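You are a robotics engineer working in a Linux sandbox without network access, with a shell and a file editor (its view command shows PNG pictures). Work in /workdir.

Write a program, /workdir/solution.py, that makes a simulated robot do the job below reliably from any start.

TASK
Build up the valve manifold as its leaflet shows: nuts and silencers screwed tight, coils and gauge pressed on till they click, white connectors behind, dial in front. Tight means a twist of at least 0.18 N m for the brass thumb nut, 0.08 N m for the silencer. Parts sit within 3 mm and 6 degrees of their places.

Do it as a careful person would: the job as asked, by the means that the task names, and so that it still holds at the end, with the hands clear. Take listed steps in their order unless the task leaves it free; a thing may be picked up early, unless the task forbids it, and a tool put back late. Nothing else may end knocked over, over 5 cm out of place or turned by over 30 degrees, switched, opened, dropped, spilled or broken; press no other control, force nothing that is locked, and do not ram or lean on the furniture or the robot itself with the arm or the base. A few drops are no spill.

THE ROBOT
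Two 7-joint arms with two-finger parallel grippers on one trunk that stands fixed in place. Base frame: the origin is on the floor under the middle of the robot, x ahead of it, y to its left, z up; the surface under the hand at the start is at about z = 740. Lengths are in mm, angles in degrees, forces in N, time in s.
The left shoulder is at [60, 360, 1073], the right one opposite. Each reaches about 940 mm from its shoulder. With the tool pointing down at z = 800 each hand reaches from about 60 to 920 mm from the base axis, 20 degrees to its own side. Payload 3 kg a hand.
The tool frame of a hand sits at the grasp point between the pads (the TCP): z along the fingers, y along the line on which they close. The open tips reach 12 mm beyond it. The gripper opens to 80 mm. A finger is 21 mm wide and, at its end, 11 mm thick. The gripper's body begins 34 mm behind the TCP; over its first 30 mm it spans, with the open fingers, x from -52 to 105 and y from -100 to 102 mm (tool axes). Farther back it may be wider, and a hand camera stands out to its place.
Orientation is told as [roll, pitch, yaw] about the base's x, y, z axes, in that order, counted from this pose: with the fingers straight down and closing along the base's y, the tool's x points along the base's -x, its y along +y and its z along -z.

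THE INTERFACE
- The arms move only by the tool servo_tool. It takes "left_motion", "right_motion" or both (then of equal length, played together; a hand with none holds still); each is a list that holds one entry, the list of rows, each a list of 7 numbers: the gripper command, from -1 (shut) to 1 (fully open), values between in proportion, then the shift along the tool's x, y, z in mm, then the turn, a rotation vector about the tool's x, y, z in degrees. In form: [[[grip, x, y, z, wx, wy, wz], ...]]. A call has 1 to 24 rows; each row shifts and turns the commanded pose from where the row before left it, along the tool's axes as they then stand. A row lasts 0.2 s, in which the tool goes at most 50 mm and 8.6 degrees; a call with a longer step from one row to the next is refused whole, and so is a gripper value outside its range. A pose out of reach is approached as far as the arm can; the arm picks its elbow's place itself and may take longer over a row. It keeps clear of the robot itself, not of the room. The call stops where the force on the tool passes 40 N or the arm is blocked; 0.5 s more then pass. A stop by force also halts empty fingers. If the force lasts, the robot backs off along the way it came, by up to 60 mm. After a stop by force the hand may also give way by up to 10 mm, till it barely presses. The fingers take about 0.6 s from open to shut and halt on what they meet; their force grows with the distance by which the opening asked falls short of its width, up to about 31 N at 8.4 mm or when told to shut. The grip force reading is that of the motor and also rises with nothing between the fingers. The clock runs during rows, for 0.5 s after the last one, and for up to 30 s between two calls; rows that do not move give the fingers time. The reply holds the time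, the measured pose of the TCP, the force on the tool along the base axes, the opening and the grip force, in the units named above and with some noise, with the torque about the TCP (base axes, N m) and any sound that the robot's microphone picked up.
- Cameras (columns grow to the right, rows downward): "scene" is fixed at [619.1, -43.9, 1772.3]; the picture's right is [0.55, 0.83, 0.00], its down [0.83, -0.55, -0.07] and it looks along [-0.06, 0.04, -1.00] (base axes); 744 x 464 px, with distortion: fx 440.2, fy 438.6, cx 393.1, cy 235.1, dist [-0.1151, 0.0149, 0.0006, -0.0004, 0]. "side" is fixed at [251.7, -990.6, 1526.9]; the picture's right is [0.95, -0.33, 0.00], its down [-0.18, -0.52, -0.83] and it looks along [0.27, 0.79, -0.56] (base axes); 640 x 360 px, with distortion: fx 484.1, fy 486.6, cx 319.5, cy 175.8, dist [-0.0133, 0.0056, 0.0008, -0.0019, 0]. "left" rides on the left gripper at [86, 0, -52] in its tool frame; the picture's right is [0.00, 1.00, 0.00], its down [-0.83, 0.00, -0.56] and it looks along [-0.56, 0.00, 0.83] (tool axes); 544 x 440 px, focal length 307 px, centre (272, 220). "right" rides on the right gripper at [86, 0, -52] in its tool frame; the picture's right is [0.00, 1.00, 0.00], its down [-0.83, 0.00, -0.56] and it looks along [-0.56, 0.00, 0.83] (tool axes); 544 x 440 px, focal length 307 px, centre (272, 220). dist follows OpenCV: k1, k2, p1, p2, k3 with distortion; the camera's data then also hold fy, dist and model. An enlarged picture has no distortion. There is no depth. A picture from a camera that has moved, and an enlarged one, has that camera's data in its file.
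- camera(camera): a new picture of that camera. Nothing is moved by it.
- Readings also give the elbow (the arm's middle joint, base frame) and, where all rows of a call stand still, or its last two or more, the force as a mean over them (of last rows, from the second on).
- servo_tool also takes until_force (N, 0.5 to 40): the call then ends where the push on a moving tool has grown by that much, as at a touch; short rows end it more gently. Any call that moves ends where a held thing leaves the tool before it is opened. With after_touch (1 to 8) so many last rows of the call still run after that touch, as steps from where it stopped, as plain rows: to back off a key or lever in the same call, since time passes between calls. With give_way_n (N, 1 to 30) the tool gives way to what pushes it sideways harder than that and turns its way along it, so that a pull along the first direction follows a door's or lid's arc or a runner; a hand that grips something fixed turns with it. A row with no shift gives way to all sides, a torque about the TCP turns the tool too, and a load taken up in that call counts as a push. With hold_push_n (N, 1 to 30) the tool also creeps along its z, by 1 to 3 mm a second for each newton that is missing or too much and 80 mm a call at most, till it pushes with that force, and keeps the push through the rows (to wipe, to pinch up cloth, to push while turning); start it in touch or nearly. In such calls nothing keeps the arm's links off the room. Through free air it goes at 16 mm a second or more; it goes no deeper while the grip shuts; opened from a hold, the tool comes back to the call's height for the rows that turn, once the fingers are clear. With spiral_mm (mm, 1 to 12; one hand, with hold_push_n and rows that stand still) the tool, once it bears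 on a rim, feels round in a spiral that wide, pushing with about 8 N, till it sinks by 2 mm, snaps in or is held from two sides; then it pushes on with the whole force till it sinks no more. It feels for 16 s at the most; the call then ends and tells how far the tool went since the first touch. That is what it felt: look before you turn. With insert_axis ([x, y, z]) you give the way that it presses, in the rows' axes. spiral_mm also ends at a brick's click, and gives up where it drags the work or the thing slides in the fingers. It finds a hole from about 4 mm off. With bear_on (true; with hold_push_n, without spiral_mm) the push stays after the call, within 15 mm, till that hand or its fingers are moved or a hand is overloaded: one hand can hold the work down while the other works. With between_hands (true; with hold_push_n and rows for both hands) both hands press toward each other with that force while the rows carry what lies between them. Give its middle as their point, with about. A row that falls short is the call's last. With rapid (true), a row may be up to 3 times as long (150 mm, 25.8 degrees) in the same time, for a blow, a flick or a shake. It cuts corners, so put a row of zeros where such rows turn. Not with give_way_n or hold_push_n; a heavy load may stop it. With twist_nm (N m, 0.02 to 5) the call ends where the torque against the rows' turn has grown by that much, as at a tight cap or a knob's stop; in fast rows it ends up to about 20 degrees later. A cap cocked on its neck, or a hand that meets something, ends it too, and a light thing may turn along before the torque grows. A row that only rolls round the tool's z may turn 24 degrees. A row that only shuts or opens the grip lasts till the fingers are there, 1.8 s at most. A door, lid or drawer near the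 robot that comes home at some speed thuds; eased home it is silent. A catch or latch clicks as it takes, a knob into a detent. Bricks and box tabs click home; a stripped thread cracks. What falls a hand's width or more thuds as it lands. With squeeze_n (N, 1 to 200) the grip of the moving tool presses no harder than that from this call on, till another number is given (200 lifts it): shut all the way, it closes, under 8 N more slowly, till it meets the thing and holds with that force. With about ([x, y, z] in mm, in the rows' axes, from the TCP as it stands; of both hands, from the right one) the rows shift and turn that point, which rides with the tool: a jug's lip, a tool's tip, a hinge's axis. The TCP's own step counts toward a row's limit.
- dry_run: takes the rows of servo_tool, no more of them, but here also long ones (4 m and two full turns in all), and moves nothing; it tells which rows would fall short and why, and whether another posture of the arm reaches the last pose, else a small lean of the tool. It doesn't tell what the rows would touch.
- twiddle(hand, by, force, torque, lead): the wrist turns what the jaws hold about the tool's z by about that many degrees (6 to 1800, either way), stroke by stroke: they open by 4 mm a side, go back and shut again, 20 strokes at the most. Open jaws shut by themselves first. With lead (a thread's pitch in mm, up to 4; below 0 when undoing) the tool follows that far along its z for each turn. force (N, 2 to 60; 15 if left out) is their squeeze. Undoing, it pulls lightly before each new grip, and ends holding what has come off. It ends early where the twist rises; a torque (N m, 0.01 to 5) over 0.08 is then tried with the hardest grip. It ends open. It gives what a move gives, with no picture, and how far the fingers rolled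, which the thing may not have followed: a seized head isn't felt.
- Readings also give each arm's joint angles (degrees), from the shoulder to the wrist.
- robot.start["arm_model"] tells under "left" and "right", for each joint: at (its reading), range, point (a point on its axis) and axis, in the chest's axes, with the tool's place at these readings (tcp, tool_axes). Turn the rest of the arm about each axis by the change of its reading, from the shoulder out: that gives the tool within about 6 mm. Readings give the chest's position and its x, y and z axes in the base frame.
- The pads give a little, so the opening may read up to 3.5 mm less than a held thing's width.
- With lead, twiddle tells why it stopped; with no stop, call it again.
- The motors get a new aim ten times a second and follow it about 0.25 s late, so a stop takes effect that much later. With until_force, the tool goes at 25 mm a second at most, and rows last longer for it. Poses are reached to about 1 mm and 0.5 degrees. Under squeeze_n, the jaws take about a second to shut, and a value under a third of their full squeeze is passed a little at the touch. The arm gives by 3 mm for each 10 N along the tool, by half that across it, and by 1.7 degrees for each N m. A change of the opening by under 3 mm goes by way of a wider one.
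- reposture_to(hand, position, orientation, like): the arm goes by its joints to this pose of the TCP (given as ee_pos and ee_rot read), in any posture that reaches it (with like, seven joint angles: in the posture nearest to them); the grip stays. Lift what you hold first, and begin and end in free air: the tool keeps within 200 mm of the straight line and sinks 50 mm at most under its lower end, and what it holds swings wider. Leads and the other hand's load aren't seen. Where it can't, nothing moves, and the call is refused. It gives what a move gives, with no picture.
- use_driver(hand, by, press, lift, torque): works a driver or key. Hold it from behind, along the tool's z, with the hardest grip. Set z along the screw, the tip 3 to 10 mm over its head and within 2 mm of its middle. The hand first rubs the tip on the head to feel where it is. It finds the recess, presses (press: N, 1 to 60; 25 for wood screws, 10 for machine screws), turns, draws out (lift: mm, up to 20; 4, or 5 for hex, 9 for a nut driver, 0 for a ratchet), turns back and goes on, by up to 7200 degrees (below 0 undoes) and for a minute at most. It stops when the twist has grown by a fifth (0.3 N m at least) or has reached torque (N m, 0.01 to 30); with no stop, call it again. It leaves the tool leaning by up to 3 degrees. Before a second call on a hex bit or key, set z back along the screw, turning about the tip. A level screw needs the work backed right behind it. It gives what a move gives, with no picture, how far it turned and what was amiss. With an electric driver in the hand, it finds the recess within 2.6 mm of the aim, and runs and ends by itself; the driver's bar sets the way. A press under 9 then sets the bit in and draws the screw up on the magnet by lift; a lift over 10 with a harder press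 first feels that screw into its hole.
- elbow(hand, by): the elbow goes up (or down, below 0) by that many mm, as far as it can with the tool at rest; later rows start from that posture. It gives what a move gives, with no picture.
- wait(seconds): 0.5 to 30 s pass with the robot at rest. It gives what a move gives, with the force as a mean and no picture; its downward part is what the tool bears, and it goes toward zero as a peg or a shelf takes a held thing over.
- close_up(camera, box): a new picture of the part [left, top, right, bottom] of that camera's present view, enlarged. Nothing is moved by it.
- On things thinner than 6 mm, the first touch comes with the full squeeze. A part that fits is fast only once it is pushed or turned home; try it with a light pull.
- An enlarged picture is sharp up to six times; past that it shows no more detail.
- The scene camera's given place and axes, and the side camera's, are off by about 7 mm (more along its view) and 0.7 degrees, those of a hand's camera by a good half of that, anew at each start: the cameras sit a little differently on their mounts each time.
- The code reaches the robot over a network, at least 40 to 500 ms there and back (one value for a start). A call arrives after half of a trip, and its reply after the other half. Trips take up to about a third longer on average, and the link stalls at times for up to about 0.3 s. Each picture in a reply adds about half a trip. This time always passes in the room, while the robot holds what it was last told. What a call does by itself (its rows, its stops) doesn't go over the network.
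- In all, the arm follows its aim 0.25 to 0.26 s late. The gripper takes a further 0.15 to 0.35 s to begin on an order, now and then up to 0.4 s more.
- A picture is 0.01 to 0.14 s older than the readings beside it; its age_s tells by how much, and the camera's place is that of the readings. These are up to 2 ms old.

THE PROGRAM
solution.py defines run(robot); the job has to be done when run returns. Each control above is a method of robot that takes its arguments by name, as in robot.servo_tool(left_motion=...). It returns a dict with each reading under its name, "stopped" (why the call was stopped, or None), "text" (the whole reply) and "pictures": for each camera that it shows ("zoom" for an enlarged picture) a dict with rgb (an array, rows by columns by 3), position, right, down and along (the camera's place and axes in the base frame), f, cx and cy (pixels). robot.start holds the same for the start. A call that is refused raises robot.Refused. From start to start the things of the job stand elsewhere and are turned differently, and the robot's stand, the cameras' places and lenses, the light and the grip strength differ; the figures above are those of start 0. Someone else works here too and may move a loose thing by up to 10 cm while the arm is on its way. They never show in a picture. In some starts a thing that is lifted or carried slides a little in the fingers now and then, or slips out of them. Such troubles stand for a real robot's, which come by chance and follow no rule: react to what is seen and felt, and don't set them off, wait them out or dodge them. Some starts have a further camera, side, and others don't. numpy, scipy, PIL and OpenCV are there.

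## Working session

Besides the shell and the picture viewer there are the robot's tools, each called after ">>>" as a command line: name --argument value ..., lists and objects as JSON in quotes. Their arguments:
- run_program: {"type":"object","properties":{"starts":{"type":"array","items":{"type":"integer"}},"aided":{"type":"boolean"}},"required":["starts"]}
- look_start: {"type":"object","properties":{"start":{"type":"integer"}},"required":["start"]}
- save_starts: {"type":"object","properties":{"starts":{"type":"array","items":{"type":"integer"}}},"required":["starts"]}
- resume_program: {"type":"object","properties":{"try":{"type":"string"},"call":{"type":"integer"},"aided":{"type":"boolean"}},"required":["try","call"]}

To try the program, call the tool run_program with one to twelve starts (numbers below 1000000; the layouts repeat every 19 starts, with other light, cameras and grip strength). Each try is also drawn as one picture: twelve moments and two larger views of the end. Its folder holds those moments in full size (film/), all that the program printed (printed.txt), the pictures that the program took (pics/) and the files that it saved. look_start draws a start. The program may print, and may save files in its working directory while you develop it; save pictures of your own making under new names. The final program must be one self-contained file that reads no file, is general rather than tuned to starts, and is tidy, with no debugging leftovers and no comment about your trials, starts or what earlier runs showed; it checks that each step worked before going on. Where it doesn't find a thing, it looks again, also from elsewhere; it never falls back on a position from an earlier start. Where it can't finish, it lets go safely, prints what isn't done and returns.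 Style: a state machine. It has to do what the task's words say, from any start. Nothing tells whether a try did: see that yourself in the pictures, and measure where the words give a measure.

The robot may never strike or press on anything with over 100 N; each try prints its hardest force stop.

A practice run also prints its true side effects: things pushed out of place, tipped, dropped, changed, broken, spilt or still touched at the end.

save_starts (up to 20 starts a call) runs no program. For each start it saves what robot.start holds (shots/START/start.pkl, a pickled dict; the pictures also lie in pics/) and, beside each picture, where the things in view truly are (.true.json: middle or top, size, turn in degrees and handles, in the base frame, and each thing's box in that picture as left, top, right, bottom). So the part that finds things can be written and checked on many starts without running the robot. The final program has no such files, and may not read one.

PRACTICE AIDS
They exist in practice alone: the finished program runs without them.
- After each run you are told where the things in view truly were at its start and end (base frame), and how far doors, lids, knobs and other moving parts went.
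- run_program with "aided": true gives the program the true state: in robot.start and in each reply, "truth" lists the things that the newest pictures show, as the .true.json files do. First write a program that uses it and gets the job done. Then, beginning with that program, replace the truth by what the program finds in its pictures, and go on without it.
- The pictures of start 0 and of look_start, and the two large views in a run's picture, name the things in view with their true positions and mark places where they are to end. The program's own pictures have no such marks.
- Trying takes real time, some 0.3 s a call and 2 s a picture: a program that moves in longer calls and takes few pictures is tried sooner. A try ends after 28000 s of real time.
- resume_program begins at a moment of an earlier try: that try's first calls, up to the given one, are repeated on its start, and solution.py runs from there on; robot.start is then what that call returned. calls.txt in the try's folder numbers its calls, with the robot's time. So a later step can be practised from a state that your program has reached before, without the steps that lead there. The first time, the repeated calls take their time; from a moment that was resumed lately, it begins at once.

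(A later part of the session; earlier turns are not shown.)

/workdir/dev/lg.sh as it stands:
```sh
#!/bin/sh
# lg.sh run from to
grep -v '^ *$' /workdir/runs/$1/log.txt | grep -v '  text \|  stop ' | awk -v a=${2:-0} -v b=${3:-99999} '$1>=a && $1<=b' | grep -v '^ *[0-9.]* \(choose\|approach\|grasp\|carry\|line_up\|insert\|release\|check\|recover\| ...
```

```bash
cd /workdir; export OMP_NUM_THREADS=1; W=200 dev/lg.sh 034_start89 990 1110 | grep -v "joints\|also [a-bd-z]";  W=200 dev/lg.sh 034_start89 1570 2700 | grep -v "joints\|also [a-bd-z]"
```

```text
 999.2 SUBJ nut [-25.16 249.67 -32.25] r[-0. 0. 22.5] d [0.28 0.33 0. ] 85.8 a 0.49 v [79, 80]
 999.2 9 nut left cost 0.2 w 25.4 35.4 G [-0. 0. 18.] r[180. 0. 0.] lean 0 0 out cpu 1.4
1015.5 feel 3 False miss [ 0.39 0.1 -0.29] F [-0.6 -0.4 0.6] w 35.3
1018.6 grip 0 {'squeeze_n': 5} -> 24.8 5.5 [-0.9 0.3 -0.2]
1019.9 grip 0 {'squeeze_n': 200} -> 24.7 27.1 [ 0.3 -1.1 0.2]
1025.0 TROUBLE carry the part slipped out of the fingers
1031.8 search
1043.6 found nut [582.7 203. 746.8] tilt 2 yaw 52
1043.6 stock 16 rack [181.26 -43.9 -12.27] r[ 0.1 -0.1 0.8] leaflet [234. 0. -32.] r[-0. 18. -0.] cpu 11 v [81, 82, 83]
1043.6 9 nut left cost 0.3 w 25.4 35.4 G [-0. 0. 18.] r[ 0. 180. 0.] lean 2 0 out cpu 1.4
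1067.1 SUBJ nut [-26.54 250.63 -32.29] r[-0. 0. 53.3] d [ 0.23 -0.2 0.69] 2.5 a 0.51 v [84, 85]
1067.1 9 nut left cost 0.2 w 25.4 35.4 G [-0. 0. 18.] r[180. 0. 0.] lean 0 0 out cpu 1.4
1078.3 feel 3 False miss [ 0.17 -0.06 0.34] F [-0.3 -0.4 0.2] w 35.4
1080.8 grip 0 {'squeeze_n': 5} -> 25.1 6.2 [-0.5 0.4 -0.5]
1082.2 grip 0 {'squeeze_n': 200} -> 24.6 27.3 [ 1. -0.1 0.4]
1094.8 held d [0.13 0.15 0.11] r [0.2 0.4 0. ] a 0.65 v 86
1100.6 feel 4 True miss [0.42 0.24 8.23] F [ 0.8 -0.3 0.2] w 24.6
1100.6 at [-0.19 -0.38 6.73] r[ 0.1 -0.2 0. ] 
1578.8 also coil [ 53.93 -212. -32.16] r[-0. -0. 7.2] d [0.02 1.1 1.08] 90.0 a 0.66 v [97, 98]
1578.8 SUBJ coil [ 30.47 -258.87 -32.12] r[-0. -0. 7.8] d [-0.1 0.04 0.04] 0.7 a 0.58 v [97, 98]
1578.8 11 coil right cost 0.8 w 22 32 G [-0. 0. 19.] r[ 0. 180. 0.] lean 0 0 out cpu 4.0
1592.4 feel 3 False miss [ 0.17 0.27 -0.32] F [-0.7 -0.8 -0.8] w 31.7
1595.5 grip 0 {'squeeze_n': 5} -> 21.9 5.7 [-0.1 -0.2 -0.4]
1596.8 grip 0 {'squeeze_n': 200} -> 21.2 27.4 [0.1 0.7 0.1]
1603.9 TROUBLE carry the part slipped out of the fingers
1605.7 search
1621.3 found coil [ 725.1 -161.1 753.2] tilt 2 yaw -39
1621.3 found coil [ 516.6 -322.6 751.1] tilt 90 yaw -78
1621.3 stock 17 rack [181.26 -43.9 -12.27] r[ 0.1 -0.1 0.8] leaflet [234. 0. -32.] r[-0. 18. -0.] cpu 9 v [99, 100, 101]
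1621.3 11 coil right cost 0.1 w 22 32 G [-0. 0. 19.] r[ 0. 180. 0.] lean 1 0 out cpu 0.3
1642.3 SUBJ coil [ 53.99 -211.97 -31.58] r[ 0.3 -0.3 7. ] d [ 0.03 -0.16 -0.06] 0.6 a 0.63 v [102, 103]
1642.3 11 coil right cost 0.1 w 22 32 G [-0. 0. 19.] r[ 0. 180. 0.] lean 0 0 out cpu 2.2
1654.2 feel 3 False miss [-0.3 -0.37 -0.57] F [ 0.4 1. -1.3] w 31.9
1657.1 grip 0 {'squeeze_n': 5} -> 21.9 6.2 [-0.1 0.6 0.5]
1658.5 grip 0 {'squeeze_n': 200} -> 21.3 27.2 [-0.2 0.6 -0.4]
1666.2 TROUBLE carry the part slipped out of the fingers
1667.8 search
1682.8 found coil [ 732.4 -232.8 752.2] tilt 89 yaw -155
1682.8 stock 17 rack [181.26 -43.9 -12.27] r[ 0.1 -0.1 0.8] leaflet [234. 0. -32.] r[-0. 18. -0.] cpu 9 v [104, 105, 106]
1682.8 11 coil right cost 1.4 w 22 32 G [ 4. 0. 24.] r[ 0. 180. 0.] lean 2 0 out cpu 0.8
1704.5 SUBJ coil [ 112.93 -110.66 -32.14] r[ 0. -0. -38.2] d [ 0.76 0.16 -1.27] 1.8 a 0.6 v [107, 108]
1704.5 11 coil right cost 1.8 w 22 32 G [-0. 0. 24.] r[ 0. 180. 0.] lean 0 0 out cpu 2.8
1717.0 feel 3 False miss [-0.51 0.37 -0.21] F [-0.4 -0.5 0.6] w 32.2
1719.8 grip 0 {'squeeze_n': 5} -> 22.0 3.2 [ 0.1 0.4 -0.4]
1721.2 grip 0 {'squeeze_n': 200} -> 21.2 27.1 [-0.3 0.1 -0.1]
1733.8 held d [-0.05 0.06 -0.2 ] r [-0. -0.2 0. ] a 0.67 v 109
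1741.3 feel 4 True miss [0.66 0.19 1.65] F [ 3.5 -0.9 -2.6] w 21.2
1741.3 at [0.72 0.23 0.15] r[ 0.1 -0.1 0. ] heard: snap
1756.8 SUBJ coil [13.75 54.46 27.01] r[0.6 0.2 0.9] d [0.16 0.3 0.99] 1.1 a 0.61 v [110, 111]
1756.8 12 coil right cost 12.3 w 29.7 39.7 G [ 3.85 -9.91 19.61] r[-95.8 95.8 47.3] lean 38 33 ASIDE [ 85.85 -246. -32.25] r[ 0. 0. 179.9] out cpu 16.1
1784.2 SUBJ coil [-105.77 -273.02 -21.21] r[-74.3 60.8 -60.8] d [-0.09 0.01 -1.03] 1.1 a 0.57 v [112, 113]
1784.2 12 coil right cost 12.3 w 29.7 39.7 G [ 3.85 -9.91 19.61] r[-95.8 95.8 47.3] lean 37 33 ASIDE [ 85.85 -246. -32.25] r[ 0. 0. 179.9] out cpu 2.6
1798.0 feel 3 False miss [-0.4 -0.46 0.38] F [-0.5 0.5 0.1] w 40.0
1800.9 grip 0 {'squeeze_n': 5} -> 29.6 5.5 [-0.2 0.8 0.1]
1802.2 grip 0 {'squeeze_n': 200} -> 29.4 27.0 [0.2 0.2 0.1]
1813.1 TROUBLE carry the part slipped out of the fingers
1814.9 search
1830.3 stock 16 rack [181.26 -43.9 -12.27] r[ 0.1 -0.1 0.8] leaflet [234. 0. -32.] r[-0. 18. -0.] cpu 11 v [114, 115, 116]
1830.3 12 coil right cost 10.8 w 29.7 39.7 G [ 3.85 -9.64 17.57] r[-90.7 -90.7 -52.4] lean 30 40 ASIDE [ 94.15 -150. -32.25] r[ 0. -0. -0.1] out cpu 18.7
1872.1 SUBJ coil [ 121.45 -172.31 -21.11] r[ -24.5 113.9 -113.9] d [ 0.97 0.21 -0.82] 0.4 a 0.54 v [117, 118]
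1872.1 12 coil right cost 11.0 w 29.7 39.7 G [ 3.85 -9.64 17.57] r[-90.7 -90.7 -52.4] lean 30 40 ASIDE [ 94.15 -150. -32.25] r[ 0. -0. -0.1] out cpu 2.7
1885.0 feel 3 False miss [ 0.42 -0.27 0.71] F [-0.3 -1.1 0.3] w 40.0
1887.9 grip 0 {'squeeze_n': 5} -> 29.8 5.4 [-0.9 -0.3 0. ]
1889.3 grip 0 {'squeeze_n': 200} -> 29.3 27.7 [0.2 0.1 0. ]
1916.4 feel 3 True miss [-0.58 -0.38 6.15] F [ 0.2 -0.2 0.2] w 29.2
1923.5 search
1936.3 found coil [ 707. -203.8 752.7] tilt 1 yaw 1
1936.3 stock 16 rack [181.26 -43.9 -12.27] r[ 0.1 -0.1 0.8] leaflet [234. 0. -32.] r[-0. 18. -0.] cpu 13 v [119, 120, 121]
1936.3 12 coil right cost 1.5 w 29.7 39.7 G [ 3.85 -0. 23. ] r[-127.3 127.3 0. ] lean 1 0 out cpu 1.7
1961.1 SUBJ coil [ 93.15 -156.02 -32.13] r[ 0. -0. 0.5] d [-0.04 0.11 -0.56] 0.7 a 0.58 v [122, 123]
1961.1 12 coil right cost 1.5 w 29.7 39.7 G [ 3.85 -0. 23. ] r[-127.3 127.3 0. ] lean 0 0 out cpu 3.5
1975.8 feel 3 False miss [-0.64 0.31 -0.71] F [ 0.5 0.2 -0.8] w 39.7
1978.3 grip 0 {'squeeze_n': 5} -> 29.8 4.3 [-0.1 -0.3 -0.3]
1979.6 grip 0 {'squeeze_n': 200} -> 28.9 27.7 [-0.5 0.4 0.6]
1986.9 TROUBLE carry the part slipped out of the fingers
1988.8 search
2004.5 found coil [ 676. -284.1 752.1] tilt 0 yaw -44
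2004.5 stock 16 rack [181.26 -43.9 -12.27] r[ 0.1 -0.1 0.8] leaflet [234. 0. -32.] r[-0. 18. -0.] cpu 12 v [124, 125, 126]
2004.5 12 coil right cost 1.3 w 29.7 39.7 G [ 3.85 -0. 23. ] r[-127.3 127.3 0. ] lean 0 0 out cpu 1.2
2031.6 SUBJ coil [ 63.1 -234.01 -32.17] r[ -0. 0. -43.7] d [-0.06 -0.36 0.02] 0.1 a 0.56 v [127, 128]
2031.6 12 coil right cost 1.3 w 29.7 39.7 G [ 3.85 -0. 23. ] r[-127.3 127.3 0. ] lean 0 0 out cpu 3.6
2045.9 feel 3 False miss [-0.31 0.12 -0.38] F [ 0.4 -1. 0.6] w 40.1
2049.0 grip 0 {'squeeze_n': 5} -> 30.0 6.4 [-0.1 1.8 0.1]
2050.3 grip 0 {'squeeze_n': 200} -> 29.3 28.0 [-0.3 0.2 -0.4]
2064.8 held d [0.04 0.03 0.21] r [ 0.3 -0.1 0. ] a 0.5 v 129
2073.1 feel 4 True miss [0.09 0.12 2.05] F [0.7 0.4 0.7] w 29.3
2076.4 feel 24.0 True miss [ 0.58 0.43 17.9 ] F [ 0.7 -0.9 0.8] w 29.3
2076.4 at [0.57 0.49 0.45] r[ 0.2 0. -0. ] 
2076.4 pull
2078.5 feel 6 False miss [ 0.08 0.33 -1.1 ] F [ 1. 0.1 -0.4] w 29.3
2078.5 TROUBLE pull the coil is upside down
2078.5 put_back
2095.4 feel 3 True miss [-0.21 0.74 2.97] F [0.6 0.3 0.1] w 29.3
2102.2 search
2117.3 found coil [ 676. -283.3 752. ] tilt 180 yaw -44
2117.3 stock 16 rack [181.26 -43.9 -12.27] r[ 0.1 -0.1 0.8] leaflet [234. 0. -32.] r[-0. 18. -0.] cpu 11 v [130, 131, 132]
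2117.3 12 coil right cost 23.2 w 22 32 G [2.14 0. 1.36] r[ 0. -30. 0.] lean 30 40 ASIDE [ 97.99 -162. -21.25] r[-69.3 -69.3 -69.3] out cpu 48.4
2159.6 SUBJ coil [ 62.84 -232.94 -8.2 ] r[167.1 -66.9 -0. ] d [-0.3 -0.09 -0.01] 0.5 a 0.5 v [133, 134]
2159.6 12 coil right cost 23.2 w 22 32 G [2.14 0. 1.36] r[ 0. -30. 0.] lean 30 40 ASIDE [ 97.99 -162. -21.25] r[-69.3 -69.3 -69.3] out cpu 2.7
2174.5 feel 3 False miss [-0.23 0.3 -0.29] F [-0.2 0.1 -0.8] w 32.3
2176.8 grip 0 {'squeeze_n': 5} -> 22.0 3.4 [ 0.2 0.2 -0.5]
2178.2 grip 0 {'squeeze_n': 200} -> 21.1 27.8 [ 0.5 -0.1 0. ]
2204.9 feel 3 True miss [0.97 1.49 2.57] F [0.5 0.8 0.5] w 21.1
2212.2 search
2225.0 found coil [ 708.3 -199.5 755.8] tilt 91 yaw 109
2225.0 stock 16 rack [181.26 -43.9 -12.27] r[ 0.1 -0.1 0.8] leaflet [234. 0. -32.] r[-0. 18. -0.] cpu 12 v [135, 136, 137]
2225.0 12 coil right cost 13.9 w 22 32 G [13.31 0. 14.49] r[ -0. -105. -0.] lean 16 55 ASIDE [ 98. -146.15 -32.25] r[ -0. -0. -90.1] out cpu 18.3
2264.9 SUBJ coil [ 98.29 -163.71 -21.12] r[-69. -69.5 -69. ] d [-0.13 0.02 -0.87] 1.4 a 0.56 v [138, 139]
2264.9 12 coil right cost 13.9 w 22 32 G [13.31 0. 14.49] r[ -0. -105. -0.] lean 15 55 ASIDE [ 98. -146.15 -32.25] r[ -0. -0. -90.1] out cpu 2.7
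2277.5 feel 3 False miss [-0.82 -0.45 -0.36] F [ 0.1 0.2 -0.3] w 31.6
2280.4 grip 0 {'squeeze_n': 5} -> 21.8 4.9 [ 0. 0.7 -0.1]
2282.3 grip 0 {'squeeze_n': 200} -> 21.2 27.2 [ 0.6 -0.2 0.3]
2302.9 feel 3 True miss [ 1.34 -0.27 4.53] F [-0.3 0.4 -0.2] w 21.2
2310.0 search
2323.1 found coil [ 708.5 -202.4 752.8] tilt 1 yaw -90
2323.1 stock 16 rack [181.26 -43.9 -12.27] r[ 0.1 -0.1 0.8] leaflet [234. 0. -32.] r[-0. 18. -0.] cpu 11 v [140, 141, 142]
2323.1 12 coil right cost 1.3 w 29.7 39.7 G [ 3.85 -0. 23. ] r[-127.3 127.3 0. ] lean 1 0 out cpu 1.1
2342.9 SUBJ coil [ 98.41 -150.73 -32.11] r[ 0. -0. -89.2] d [-0.12 0.14 -0.62] 0.7 a 0.54 v [143, 144]
2342.9 12 coil right cost 1.3 w 29.7 39.7 G [ 3.85 -0. 23. ] r[-127.3 127.3 0. ] lean 0 0 out cpu 3.0
2355.8 feel 3 False miss [-0.79 -0.9 -0.03] F [-0.1 0.2 -0.3] w 39.7
2359.6 grip 0 {'squeeze_n': 5} -> 29.8 3.4 [0.3 0.1 0.2]
2361.0 grip 0 {'squeeze_n': 200} -> 29.6 27.5 [ 0. 0.6 -0.8]
2374.4 held d [0.03 0.04 0.52] r [ 0.1 -0. 0. ] a 0.48 v 145
2382.7 feel 4 True miss [ 0.79 -0.1 2.11] F [-0.4 -0.7 1.3] w 29.6
2382.7 at [ 0.9 -0.12 0.59] r[-0. -0.3 0.2] heard: snap
2397.6 SUBJ coil [14.57 18.29 26.73] r[ 0.4 -0.5 0.3] d [0.41 0.2 0.76] 0.7 a 0.54 v [146, 147]
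2397.6 survey
2431.0 stock 16 rack [182.05 -43.1 -12.4 ] r[ 0.2 -0.2 0.6] leaflet [236. 0. -32.] r[-0. 18. -0.] cpu 70 v [148, 149, 150, 151, 152, 153, 154, 155]
2431.0 survey
2494.0 stock 16 rack [182.03 -43.34 -12.23] r[ 0.1 -0.2 0.5] leaflet [234. 0. -32.] r[-0. 18. -0.] cpu 45 v [156, 157, 158, 159, 160, 161, 162, 163]
2494.0 survey
2554.3 stock 16 rack [181.75 -43.18 -12.17] r[ 0.1 -0.3 0.6] leaflet [234. 0. -32.] r[-0. 18. -0.] cpu 47 v [164, 165, 166, 167, 168, 169, 170, 171]
2554.3 survey
2614.3 stock 16 rack [181.63 -42.96 -12. ] r[-0. -0.3 0.4] leaflet [234. 0. -32.] r[-0. 18. -0.] cpu 40 v [172, 173, 174, 175, 176, 177, 178, 179]
2614.3 survey
2674.6 stock 16 rack [182.1 -43.22 -11.95] r[-0. -0.4 0.5] leaflet [234. 0. -32.] r[-0. 18. -0.] cpu 71 v [180, 181, 182, 183, 184, 185, 186, 187]
2674.6 survey
```

```bash
cd /workdir; ls; wc -l src/*.py; ls -d runs/* 2>/dev/null | tail -20; cat dev/lg.sh; cat dev/build.sh
```

```text
__pycache__
dev
pics
runs
shots
solution.py
src
start0
truth.py
   109 src/10_base.py
   216 src/20_shapes.py
    83 src/30_view.py
    35 src/32_colour.py
    88 src/35_calib.py
   229 src/40_fit.py
   189 src/45_scene.py
   210 src/50_find.py
   239 src/60_hand.py
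   509 src/65_plan.py
   470 src/70_job.py
  2377 total
runs/032_start27
runs/032_start28
runs/033_start59
runs/033_start63
runs/033_start67
runs/033_start68
runs/033_start72
runs/033_start73
runs/034_start76
runs/034_start77
runs/034_start79
runs/034_start80
runs/034_start81
runs/034_start83
runs/034_start84
runs/034_start85
runs/034_start88
runs/034_start89
runs/034_start93
runs/034_start94
#!/bin/sh
# lg.sh run from to
grep -v '^ *$' /workdir/runs/$1/log.txt | grep -v '  text \|  stop ' | awk -v a=${2:-0} -v b=${3:-99999} '$1>=a && $1<=b' | grep -v '^ *[0-9.]* \(choose\|approach\|grasp\|carry\|line_up\|insert\|release\|check\|recover\|let_go\)$' | tr -s ' ' | cut -c1-${W:-190}
#!/bin/sh
cd /workdir; cat src/*.py dev/hook.py "$@" > solution.py; python -m py_compile solution.py
```

```bash
cd /workdir; cat src/70_job.py
```

```text
# ---------------------------------------------------------------- the job

MOST_SETBACKS = 18
CLICK_FORCE, FULL_SQUEEZE = 24.0, 200
# Yaw, pitch, distance and sideways offset of the pictures of the ports, for the left hand.
PORT_LOOKS = [(0, 25, 190, 85), (0, 10, 190, -85), (0, 20, 150, 0), (15, -15, 140, 0), (-90, 10, 160, 0), (-150, 0, 160, 0)]
# Place over the manifold and pitch of the pictures of the whole bench, for the left hand.
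BENCH_LOOKS = [(0, 80, 10), (100, 80, 0), (110, 240, 0), (0, 240, 10)]
# The width across a screwed part, the height over its seat at which the TCP turns it, and the squeeze to tighten it.
TurningHold = collections.namedtuple("TurningHold", "width height squeeze")
TURNING_HOLDS = {"nut": TurningHold(25.4, 20.5, FULL_SQUEEZE), "silencer": TurningHold(21.8, 37.0, 26)}
# In N m: by how much a twist must pass the tight one to count, and how much of such excess ends the tightening.
TWIST_MARGIN, ENOUGH_EXCESS = 0.04, 0.25
MOST_IDLE_TWIST = 0.06
THREAD_PITCH, NEAR_GAP, LEVEL_SLACK = 1.0, 1.0, 100.0


class Job:
    """A state machine: each state is a method that does one step, checks it and returns the next state."""

    def __init__(self, robot):
        self.robot = robot
        self.hands = [Hand(robot, side) for side in ("right", "left")]
        self.hand = self.hands[0]
        self.scene, self.is_calibrated = Scene(shift(630, 0, TABLE_Z + MANIFOLD_HEIGHT)), False
        self.seat = self.part = self.plan = self.tried = self.held = self.focus = self.stroke_ends = None
        self.surveys = self.attempts = self.turning_left = 0
        self.setbacks, self.dead_ends = collections.Counter(), collections.Counter()

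    def run(self):
        state = self.locate
        while state:
            try:
                state = state()
            except (Trouble, self.robot.Refused) as trouble:
                print(f"{state.__name__}: {trouble}")
                if self.tried is not None:
                    self.hand.shunned.append((self.tried, 50 if isinstance(trouble, OutOfReach) else 10))
                state, self.tried = None if state == self.finish else self.recover, None

    # ------------------------------------------------------------ moves that several states share

    def go(self, hand, goal, grip=None):
        """Takes a hand over the parts to a raised pose, with the other one out of its way."""
        for arm in sorted(self.hands, key=lambda arm: arm is hand):
            if arm.is_wound_up() and not len(arm.load) or arm is not hand and distance(arm.aim, arm.park) > 10:
                self.travel(arm, arm.park, grip)
                if arm.is_wound_up():
                    arm.reposture()
        self.travel(hand, goal, grip)

    def travel(self, hand, goal, grip):
        self.hand = hand
        self.back_off()
        hand.grip = hand.grip if grip is None else grip
        hand.move(*route(self.scene, hand, goal), step=25 if len(hand.load) else 40)

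    def back_off(self):
        """Takes the hand up from among the parts: an empty one first along its fingers."""
        hand = self.hand
        if distance(hand.raised(hand.aim), hand.aim) > 6:
            hand.feel(shift(z=25) @ hand.aim if len(hand.load) else hand.aim @ shift(z=-BACK), 12, 5)
            hand.move(hand.raised(hand.aim), step=20)

    def come_down(self, hand, pose, opening):
        """Brings the fingers along their z to just before a pose among the parts."""
        back, near = pose @ shift(z=-BACK), pose @ shift(z=-7)
        self.tried, self.focus = pose, pose[:3, 3]
        self.go(hand, hand.raised(back), opening)
        if not hand.can_follow([back, pose]):
            raise OutOfReach(f"the {hand.side} hand can't take that pose")
        hand.move(back, step=15)
        hand.settle(back)
        if hand.feel(near, 4, 5):
            raise Trouble("the fingers met something on their way down")
        hand.settle(near)

    def observe(self, hand, pose, comes_first):
        """Corrects the scene from two pictures of the part: from the given pose and from another side."""
        part = self.part
        self.focus = part.centre
        aside = viewpoint(self.scene, hand, apply(part.pose, part.shape.skin[::7]), self.scene.things(part), [pose], 200)
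        views = []
        for place in (pose, aside) if comes_first else (aside, pose):
            self.go(hand, place, WIDE_OPEN)
            views.append(hand.look(part.centre, 2 * part.shape.radius + 60))
        review(self.scene, views, part)
        if part not in self.scene.parts:
            raise Trouble(f"the {part.kind} is not where it was expected")

    def tip_over(self):
        """Lets go of a flat part that stands on its edge, so that it falls on its face."""
        self.hand.set_grip(self.hand.opening + 14)
        self.hand.feel(self.hand.aim @ shift(y=14), 4, 3)

    def count_setback(self):
        """Tells whether there have been too many of them over the present seat."""
        self.setbacks[self.seat] += 1
        return self.setbacks[self.seat] > MOST_SETBACKS

    # ------------------------------------------------------------ finding things

    def locate(self):
        for aside, hand in itertools.product((0, 220), self.hands):
            middle = vec(630, aside * hand.outward, TABLE_Z + MANIFOLD_HEIGHT)
            self.go(hand, hand.facing(middle, 330, tool_down(0, 12)))
            score, manifold = match_manifold(hand.look(), shift(*middle), (130, 200), np.arange(-20, 20.1, 1.5))
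            if score > 7:
                self.scene = Scene(placed(manifold, (*manifold[:2, 3], middle[2])))
                return self.calibrate
        raise Trouble("the manifold is not in sight")

    def calibrate(self):
        """Measures the manifold, and on its ports how the hands' cameras are mounted."""
        manifold, sightings = self.scene.manifold, []
        for hand in self.hands:
            middle, known = manifold[:3, 3], len(sightings)
            for yaw, pitch, away, aside in PORT_LOOKS:
                pose = hand.raised(hand.facing(middle + (0, aside * hand.outward, 0), away, tool_down(yaw * hand.outward, pitch)))
                if hand.reaches(pose):
                    self.go(hand, pose)
                    view = hand.look(middle, 150)
                    ports = port_pixels(view, match_manifold(view, manifold, (20, 20), np.arange(-3, 3.1))[1])
                    sightings += [(view, ports)] * (len(ports) >= 6)
            if len(sightings) < known + 3:
                raise Trouble("the manifold's ports don't show")
            manifold, misfit = adjust(sightings, manifold)
            if misfit > 0.4:
                raise Trouble("the pictures of the manifold disagree")
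        self.scene, self.is_calibrated = Scene(manifold), True
        return self.survey

    def survey(self):
        """Looks over the whole bench; each later time from other places."""
        scene, views = self.scene, []
        for hand in sorted(self.hands, key=lambda hand: hand is not self.hand):
            for x, y, pitch in BENCH_LOOKS:
                change = RANDOM.uniform(-1, 1, 3) * (40, 50, 45) * (self.surveys > 0)
                place = apply(scene.manifold, (x + change[0], y * hand.outward + change[1], 218))
                pose = placed(tool_down(change[2], pitch), place)
                while not is_clear(scene, hand, pose, 20) and pose[0, 3] > 400:
                    pose = shift(-10) @ pose
                self.go(hand, pose, WIDE_OPEN)
                views.append(hand.look())
            hand.lens.gain = colour_gain(views[-len(BENCH_LOOKS)], scene.manifold)
        leaflet = find_leaflet(scene.manifold, views)
        scene.leaflet = scene.leaflet if leaflet is None else leaflet
        take_stock(scene, views, True)
        self.surveys += 1
        if self.surveys > 1 or scene.rack is None:
            return self.choose
        self.focus = apply(scene.rack, (-20, -50, 0))
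        return self.search

    def search(self):
        """Looks from three sides at a crowded place, or one where something went amiss."""
        focus, self.focus = vec(*self.focus[:2], TABLE_Z + 10), None
        hand = min(self.hands, key=lambda hand: np.linalg.norm(hand.shoulder - focus) - 80 * (hand is self.hand))
        around = focus + plane_grid(*[np.arange(-90, 91, 30)] * 2).reshape(-1, 3)
        views = []
        for _ in range(3):
            self.go(hand, viewpoint(self.scene, hand, around, (), [view.tool for view in views], 240), WIDE_OPEN)
            views.append(hand.look())
        take_stock(self.scene, views, False)
        return self.choose

    # ------------------------------------------------------------ moving a part

    def choose(self):
        """Picks the leaflet's first open step, and the way to go about it."""
        scene, self.plan, self.tried = self.scene, None, None
        self.seat = scene.next_seat()
        if self.seat is None:
            return self.inspect
        if self.count_setback():
            return self.finish
        self.part = scene.occupant(self.seat)
        if self.part:
            return self.start_screwing if self.seat.torque else self.press
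        if self.seat.kind == "coil":
            armatures = [apply(part.pose, (ARMATURE_X, 0, 24)) for part in scene.parts if part.kind.endswith("valve")]
            self.seat.pose[:2, 3] = min(armatures, key=lambda point: np.linalg.norm(point - self.seat.pose[:3, 3]))[:2]
        parts = scene.loose(self.seat.kind)
        if not parts:
            return self.survey
        scene.leeway = min(1.5 * (self.dead_ends[self.seat] // 2), 4.5)
        self.plan = next_plan(scene, self.hands, self.seat)
        if self.plan is None:
            self.dead_ends[self.seat] += 1
            self.focus = parts[self.setbacks[self.seat] % len(parts)].centre
            return self.search if self.dead_ends[self.seat] % 2 else self.survey
        return self.approach

    def approach(self):
        """Measures the part from close by, and fits the grasp to that."""
        hand, self.part, known = self.plan.hand, self.plan.part, len(self.scene.parts)
        self.tried, upward = self.plan.pick, self.part.pose[2, :3].copy()
        self.observe(hand, hand.raised(self.tried @ shift(z=-BACK)), False)
        self.tried = None
        if len(self.scene.parts) < known and self.setbacks[self.seat] < 2:
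            return self.search
        if max(upward @ (self.part.pose @ twin)[2, :3] for twin in twins(self.part.kind)) < 0.9 and not self.part.shape.is_flat:
            return self.choose
        if isinstance(self.plan, Slide):
            self.plan = best_slide(self.scene, [hand], self.part, ways=[self.plan.way])
            return self.slide if self.plan else self.choose
        seats = spare_seats(self.scene, self.part) if self.plan.grasp.slack else [self.plan.seat]
        self.plan = best_plan(self.scene, [hand], self.part, seats, self.plan.cost + 4, self.plan.grasp.slack > 0)
        return self.grasp if self.plan else self.choose

    def slide(self):
        """Draws a part along the table with the shut fingertips."""
        plan, hand = self.plan, self.plan.hand
        may_drag_rack = self.scene.bears_on_rack(plan.part)
        self.come_down(hand, plan.pick, 0)
        if not hand.feel(shift(z=-6) @ plan.pick, 4, 1.5):
            raise Trouble(f"the fingertips missed the {plan.part.kind}")
        hand.play(hand.rows([shift(z=-1.6) @ hand.aim]))
        end = shift(*plan.way * fingertip_travel(plan.part)) @ hand.aim
        for _ in range(1 if may_drag_rack else 3):
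            if not hand.feel(end, 10, 3):
                break
        self.focus = plan.part.centre + plan.way / 2
        plan.part.pose = shift(*(hand.pose - plan.pick)[:2, 3] / fingertip_travel(plan.part)) @ plan.part.pose
        return self.survey if may_drag_rack else self.search

    def grasp(self):
        plan, hand = self.plan, self.plan.hand
        self.come_down(hand, plan.pick, plan.grasp.opening)
        if lean_of(plan.put) > EASY_LEAN and not hand.can_follow([hand.raised(hand.aim), hand.raised(plan.put), plan.put]):
            self.tried = plan.put
            raise OutOfReach(f"the {hand.side} hand could not set the {plan.part.kind} down")
        hand.feel(plan.pick @ shift(z=0.8), 3, 1.5)
        if apply(inverse(plan.pick), hand.pose[:3, 3])[2] < -2.5:
            raise Trouble(f"the fingers did not get round the {plan.part.kind}")
        for squeeze in (5, FULL_SQUEEZE):
            hand.set_grip(0, squeeze_n=squeeze)
        if not hand.holds(plan.grasp.width, plan.grasp.slack):
            raise Trouble(f"the fingers missed the {plan.part.kind}")
        miss = inverse(hand.pose) @ plan.pick
        self.held = shift(miss[0, 3], 0, miss[2, 3]) @ turn(y=rotation_vector(miss)[1]) @ inverse(plan.grasp.pose)
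        self.scene.parts.remove(plan.part)
        return self.carry

    def carry(self):
        plan, hand = self.plan, self.plan.hand
        hand.load, self.attempts = apply(self.held, plan.part.shape.corners), 0
        for step in (plan.way_out + UP, 12 * UP):
            if hand.feel(shift(*step) @ hand.aim, 10, 3):
                self.held = None
                raise Trouble(f"the {plan.part.kind} did not come along")
        self.go(hand, hand.raised(plan.target @ inverse(self.held)))
        if plan.seat.is_on_table and plan.part.kind == "coil":
            self.scene.laid_coils = [plan.target]
        return self.let_go if plan.seat.is_on_table else self.line_up

    def line_up(self):
        """Brings the part over its seat, and sees there how it sits in the fingers."""
        plan, hand, shape = self.plan, self.plan.hand, self.plan.part.shape
        self.attempts += 1
        above = shift(z=plan.seat.entry + 8) @ plan.target @ inverse(self.held)
        if hand.feel(above, 4, 5):
            hand.feel(shift(z=12) @ hand.aim, 8, 4)
        if not hand.holds(plan.grasp.width):
            raise Trouble(f"the {plan.part.kind} slipped")
        view = hand.look(apply(hand.pose @ self.held, shape.centre), 2 * shape.radius + 30)
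        seen = fit_held(shape, view.tool @ self.held, view, plan.grasp.contact)
        if seen.agreement < 0.6 * shape.least_agreement or self.attempts > 3:
            raise Trouble(f"the {plan.part.kind} can't be lined up")
        self.held = inverse(view.tool) @ seen.pose
        goal = shift(z=plan.seat.drop + 2.5) @ plan.target @ inverse(self.held)
        cloud = self.scene.cloud(plan.target[:3, 3])
        if twist(goal, above) > 5 and hand_cost(self.scene, hand, goal, cloud, plan.grasp.width, plan.grasp.width) == math.inf:
            raise Trouble(f"the {plan.part.kind} has turned too far in the fingers")
        return self.insert

    def insert(self):
        """Lowers the part by feel; where it rests on a rim, rubs it round in growing circles."""
        plan, hand, seat = self.plan, self.plan.hand, self.plan.seat
        goal = plan.target @ inverse(self.held)
        entry = shift(z=seat.entry) @ goal
        hand.sounds, seat.passes_done = "", 0
        hand.feel(entry, 4, 4)
        hand.settle(entry)
        for radius in (0, 1.0, 1.6, 2.3, 3.0):
            if radius:
                hand.rub([apply(turn(z=angle), (radius, 0, 0)) for angle in range(0, 361, 30)] + [(0, 0)] * 2, 3)
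            hand.feel(shift(z=-1.5) @ goal, 4, 1.5)
            if seat.height(hand.pose @ self.held) < seat.caught:
                break
        else:
            return self.line_up
        if "press" in seat.passes:
            if not self.has_clicked():
                hand.feel(shift(z=-18) @ hand.aim, CLICK_FORCE, 1)
            seat.passes_done = int(self.has_clicked())
            if seat.kind == "coil" and not seat.passes_done and seat.height(hand.pose @ self.held) < 2.2:
                return self.pull
        return self.release

    def pull(self):
        """Tries a coil that went all the way down in silence; one that comes off again is the wrong way up."""
        if not self.hand.feel(shift(z=8) @ self.hand.aim, 6, 1.5):
            self.scene.laid_coils = [self.plan.start @ COIL_FLIP]
            raise Trouble("the coil is upside down")
        self.seat.passes_done = 1
        return self.release

    def release(self):
        plan, hand = self.plan, self.plan.hand
        plan.part.pose = plan.target
        if plan.seat.torque:
            plan.part.pose = shift(z=plan.seat.drop) @ plan.target
        hand.play(hand.rows([shift(z=0.6) @ hand.aim]))
        hand.set_grip(plan.grasp.width + RELEASE)
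        hand.load, self.held = NO_LOAD, None
        self.scene.parts.append(plan.part)
        return self.check

    def check(self):
        """Sees where the part has come to rest."""
        self.back_off()
        self.observe(self.hand, self.hand.aim, True)
        if self.seat.passes_done and self.seat.height(self.part.pose) > 2.2:
            self.seat.passes_done -= 1
        return self.choose

    # ------------------------------------------------------------ fastening

    def has_clicked(self):
        return bool(re.search("snap|click", self.hand.sounds))

    def press(self):
        """Presses a part home with the shut fingertips; one that takes the hardest push in silence was home before."""
        top = apply(self.part.pose, self.part.shape.corners)[:, 2].max()
        position = vec(*self.part.pose[:2, 3], top + TIP)
        hand, first, last = free_yaws(self.scene, self.hands, self.part, shift(z=-3)[:3, 3] + position, 0, 0)
        pose = placed(tool_down(np.clip(0, last, first)), position)
        self.come_down(hand, pose, 0)
        hand.sounds = ""
        is_pressed = hand.feel(shift(z=-30) @ pose, 35, 1)
        self.seat.passes_done = int(self.has_clicked() or is_pressed)
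        return self.check

    def start_screwing(self):
        width, height, _ = TURNING_HOLDS[self.seat.kind]
        position = apply(self.seat.pose, (0, 0, height))
        hand, *yaws = free_yaws(self.scene, self.hands, self.part, position, width, width + 6)
        last_height = NEAR_GAP if self.seat.passes_left[0] == "near" else -1.5
        self.turning_left = 360 * (self.seat.height(self.part.pose) - last_height) / THREAD_PITCH
        self.stroke_ends, hand.sounds = yaws, ""
        pose = placed(tool_down(yaws[0]), position)
        self.come_down(hand, pose, width + 6)
        if hand.feel(pose, 4, 2):
            raise Trouble(f"the fingers did not get round the {self.seat.kind}")
        return self.stroke

    def unwind(self):
        """Opens the fingers and rolls them back to the start of a stroke; returns the stroke's angle."""
        hand, hold = self.hand, TURNING_HOLDS[self.seat.kind]
        first, last = self.stroke_ends
        hand.set_grip(hold.width + 6)
        hand.roll(hand.lean_and_roll(hand.pose)[1] - first)
        hand.settle(placed(tool_down(first), apply(self.seat.pose, (0, 0, hold.height))))
        return first - last

    def take_hold(self, squeeze):
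        self.hand.set_grip(0, squeeze_n=squeeze)
        if not self.hand.holds(TURNING_HOLDS[self.seat.kind].width):
            raise Trouble(f"the fingers missed the {self.seat.kind}")

    def stroke(self):
        """Runs the part down its thread with a light grip, till it meets what it clamps."""
        if self.turning_left > 0:
            sweep = min(self.unwind(), self.turning_left)
            self.take_hold(12)
            if not self.hand.roll(sweep, twist_nm=0.08):
                self.turning_left -= sweep
                return self.stroke
        return {"near": self.end_pass, "level": self.slacken, "tighten": self.tighten}[self.seat.passes_left[0]]

    def slacken(self):
        """Turns a nut back a little, so that the other one can pull the bar level."""
        angle = min(self.unwind(), LEVEL_SLACK)
        self.hand.roll(angle)
        self.take_hold(FULL_SQUEEZE)
        self.hand.roll(-angle)
        return self.end_pass

    def tighten(self):
        """Turns on in small steps with a firm grip, till the twists felt are well over what counts as tight."""
        hand, seat = self.hand, self.seat
        sweep, idle = self.unwind(), hand.mean_torque()
        if abs(idle) > MOST_IDLE_TWIST:
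            raise Trouble(f"the open fingers touch something beside the {seat.kind}")
        self.take_hold(TURNING_HOLDS[seat.kind].squeeze)
        step = fine = 16 * seat.torque
        while sweep > step:
            hand.roll(step)
            if "crack" in hand.sounds:
                self.setbacks[seat] = MOST_SETBACKS
                raise Trouble(f"the thread of the {seat.kind} cracked")
            torque = hand.torque - idle
            seat.excess += max(torque - seat.torque - TWIST_MARGIN, 0)
            if seat.excess > ENOUGH_EXCESS:
                return self.end_pass
            sweep, self.turning_left = sweep - step, self.turning_left - step
            step = fine if torque > 0.6 * seat.torque else 3 * fine
        if self.turning_left < -400:
            raise Trouble(f"the {seat.kind} does not come tight")
        return self.stroke

    def end_pass(self):
        self.hand.set_grip(self.hand.opening + 6)
        self.part.pose = self.seat.pose.copy()
        self.seat.passes_done, self.seat.excess = self.seat.passes_done + 1, 0
        return self.check

    # ------------------------------------------------------------ setbacks and the end

    def recover(self):
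        """Decides what to do after a step that failed."""
        is_loaded, self.held = self.held is not None and self.hand.opening > 1, None
        if self.count_setback() and self.setbacks[self.seat] > MOST_SETBACKS + 3:
            return self.finish
        return self.put_back if is_loaded else self.let_go

    def put_back(self):
        self.go(self.hand, self.hand.raised(shift(z=30) @ self.plan.pick))
        return self.let_go

    def let_go(self):
        """Lowers what the hand may hold till it rests, opens the fingers and withdraws."""
        hand = self.hand
        if len(hand.load):
            self.focus = hand.pose[:3, 3]
            if hand.opening > 1:
                hand.feel(shift(z=TABLE_Z - hand.outline(hand.aim)[:, 2].min() - 3) @ hand.aim, 3, 3)
        if len(hand.load) and self.part.shape.is_flat and 1 < hand.opening < 10:
            self.tip_over()
        elif hand.grip == 0:
            hand.set_grip(hand.opening + 5)
        hand.load, self.held = NO_LOAD, None
        self.back_off()
        if not self.is_calibrated:
            return self.locate
        return self.survey if self.focus is None else self.search

    def inspect(self):
        """Looks the finished work over once more."""
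        for y in (100, 0, -130):
            points = apply(self.scene.manifold, plane_grid([-20, 20], [y - 50, y, y + 50], 30).reshape(-1, 3))
            views = []
            for _ in range(2):
                self.go(self.hand, viewpoint(self.scene, self.hand, points, (), [view.tool for view in views], 200))
                views.append(self.hand.look())
            review(self.scene, views)
        return self.choose if self.scene.open_seats() else self.finish

    def finish(self):
        for seat in self.scene.open_seats():
            place = apply(inverse(self.scene.manifold), seat.pose[:3, 3]).round()
            print(f"not done: the {seat.kind} at {place} on the manifold")
        if not self.scene.open_seats():
            print("the manifold is built up")
        self.go(self.hand, self.hand.park, WIDE_OPEN)


def run(robot):
    Job(robot).run()
```

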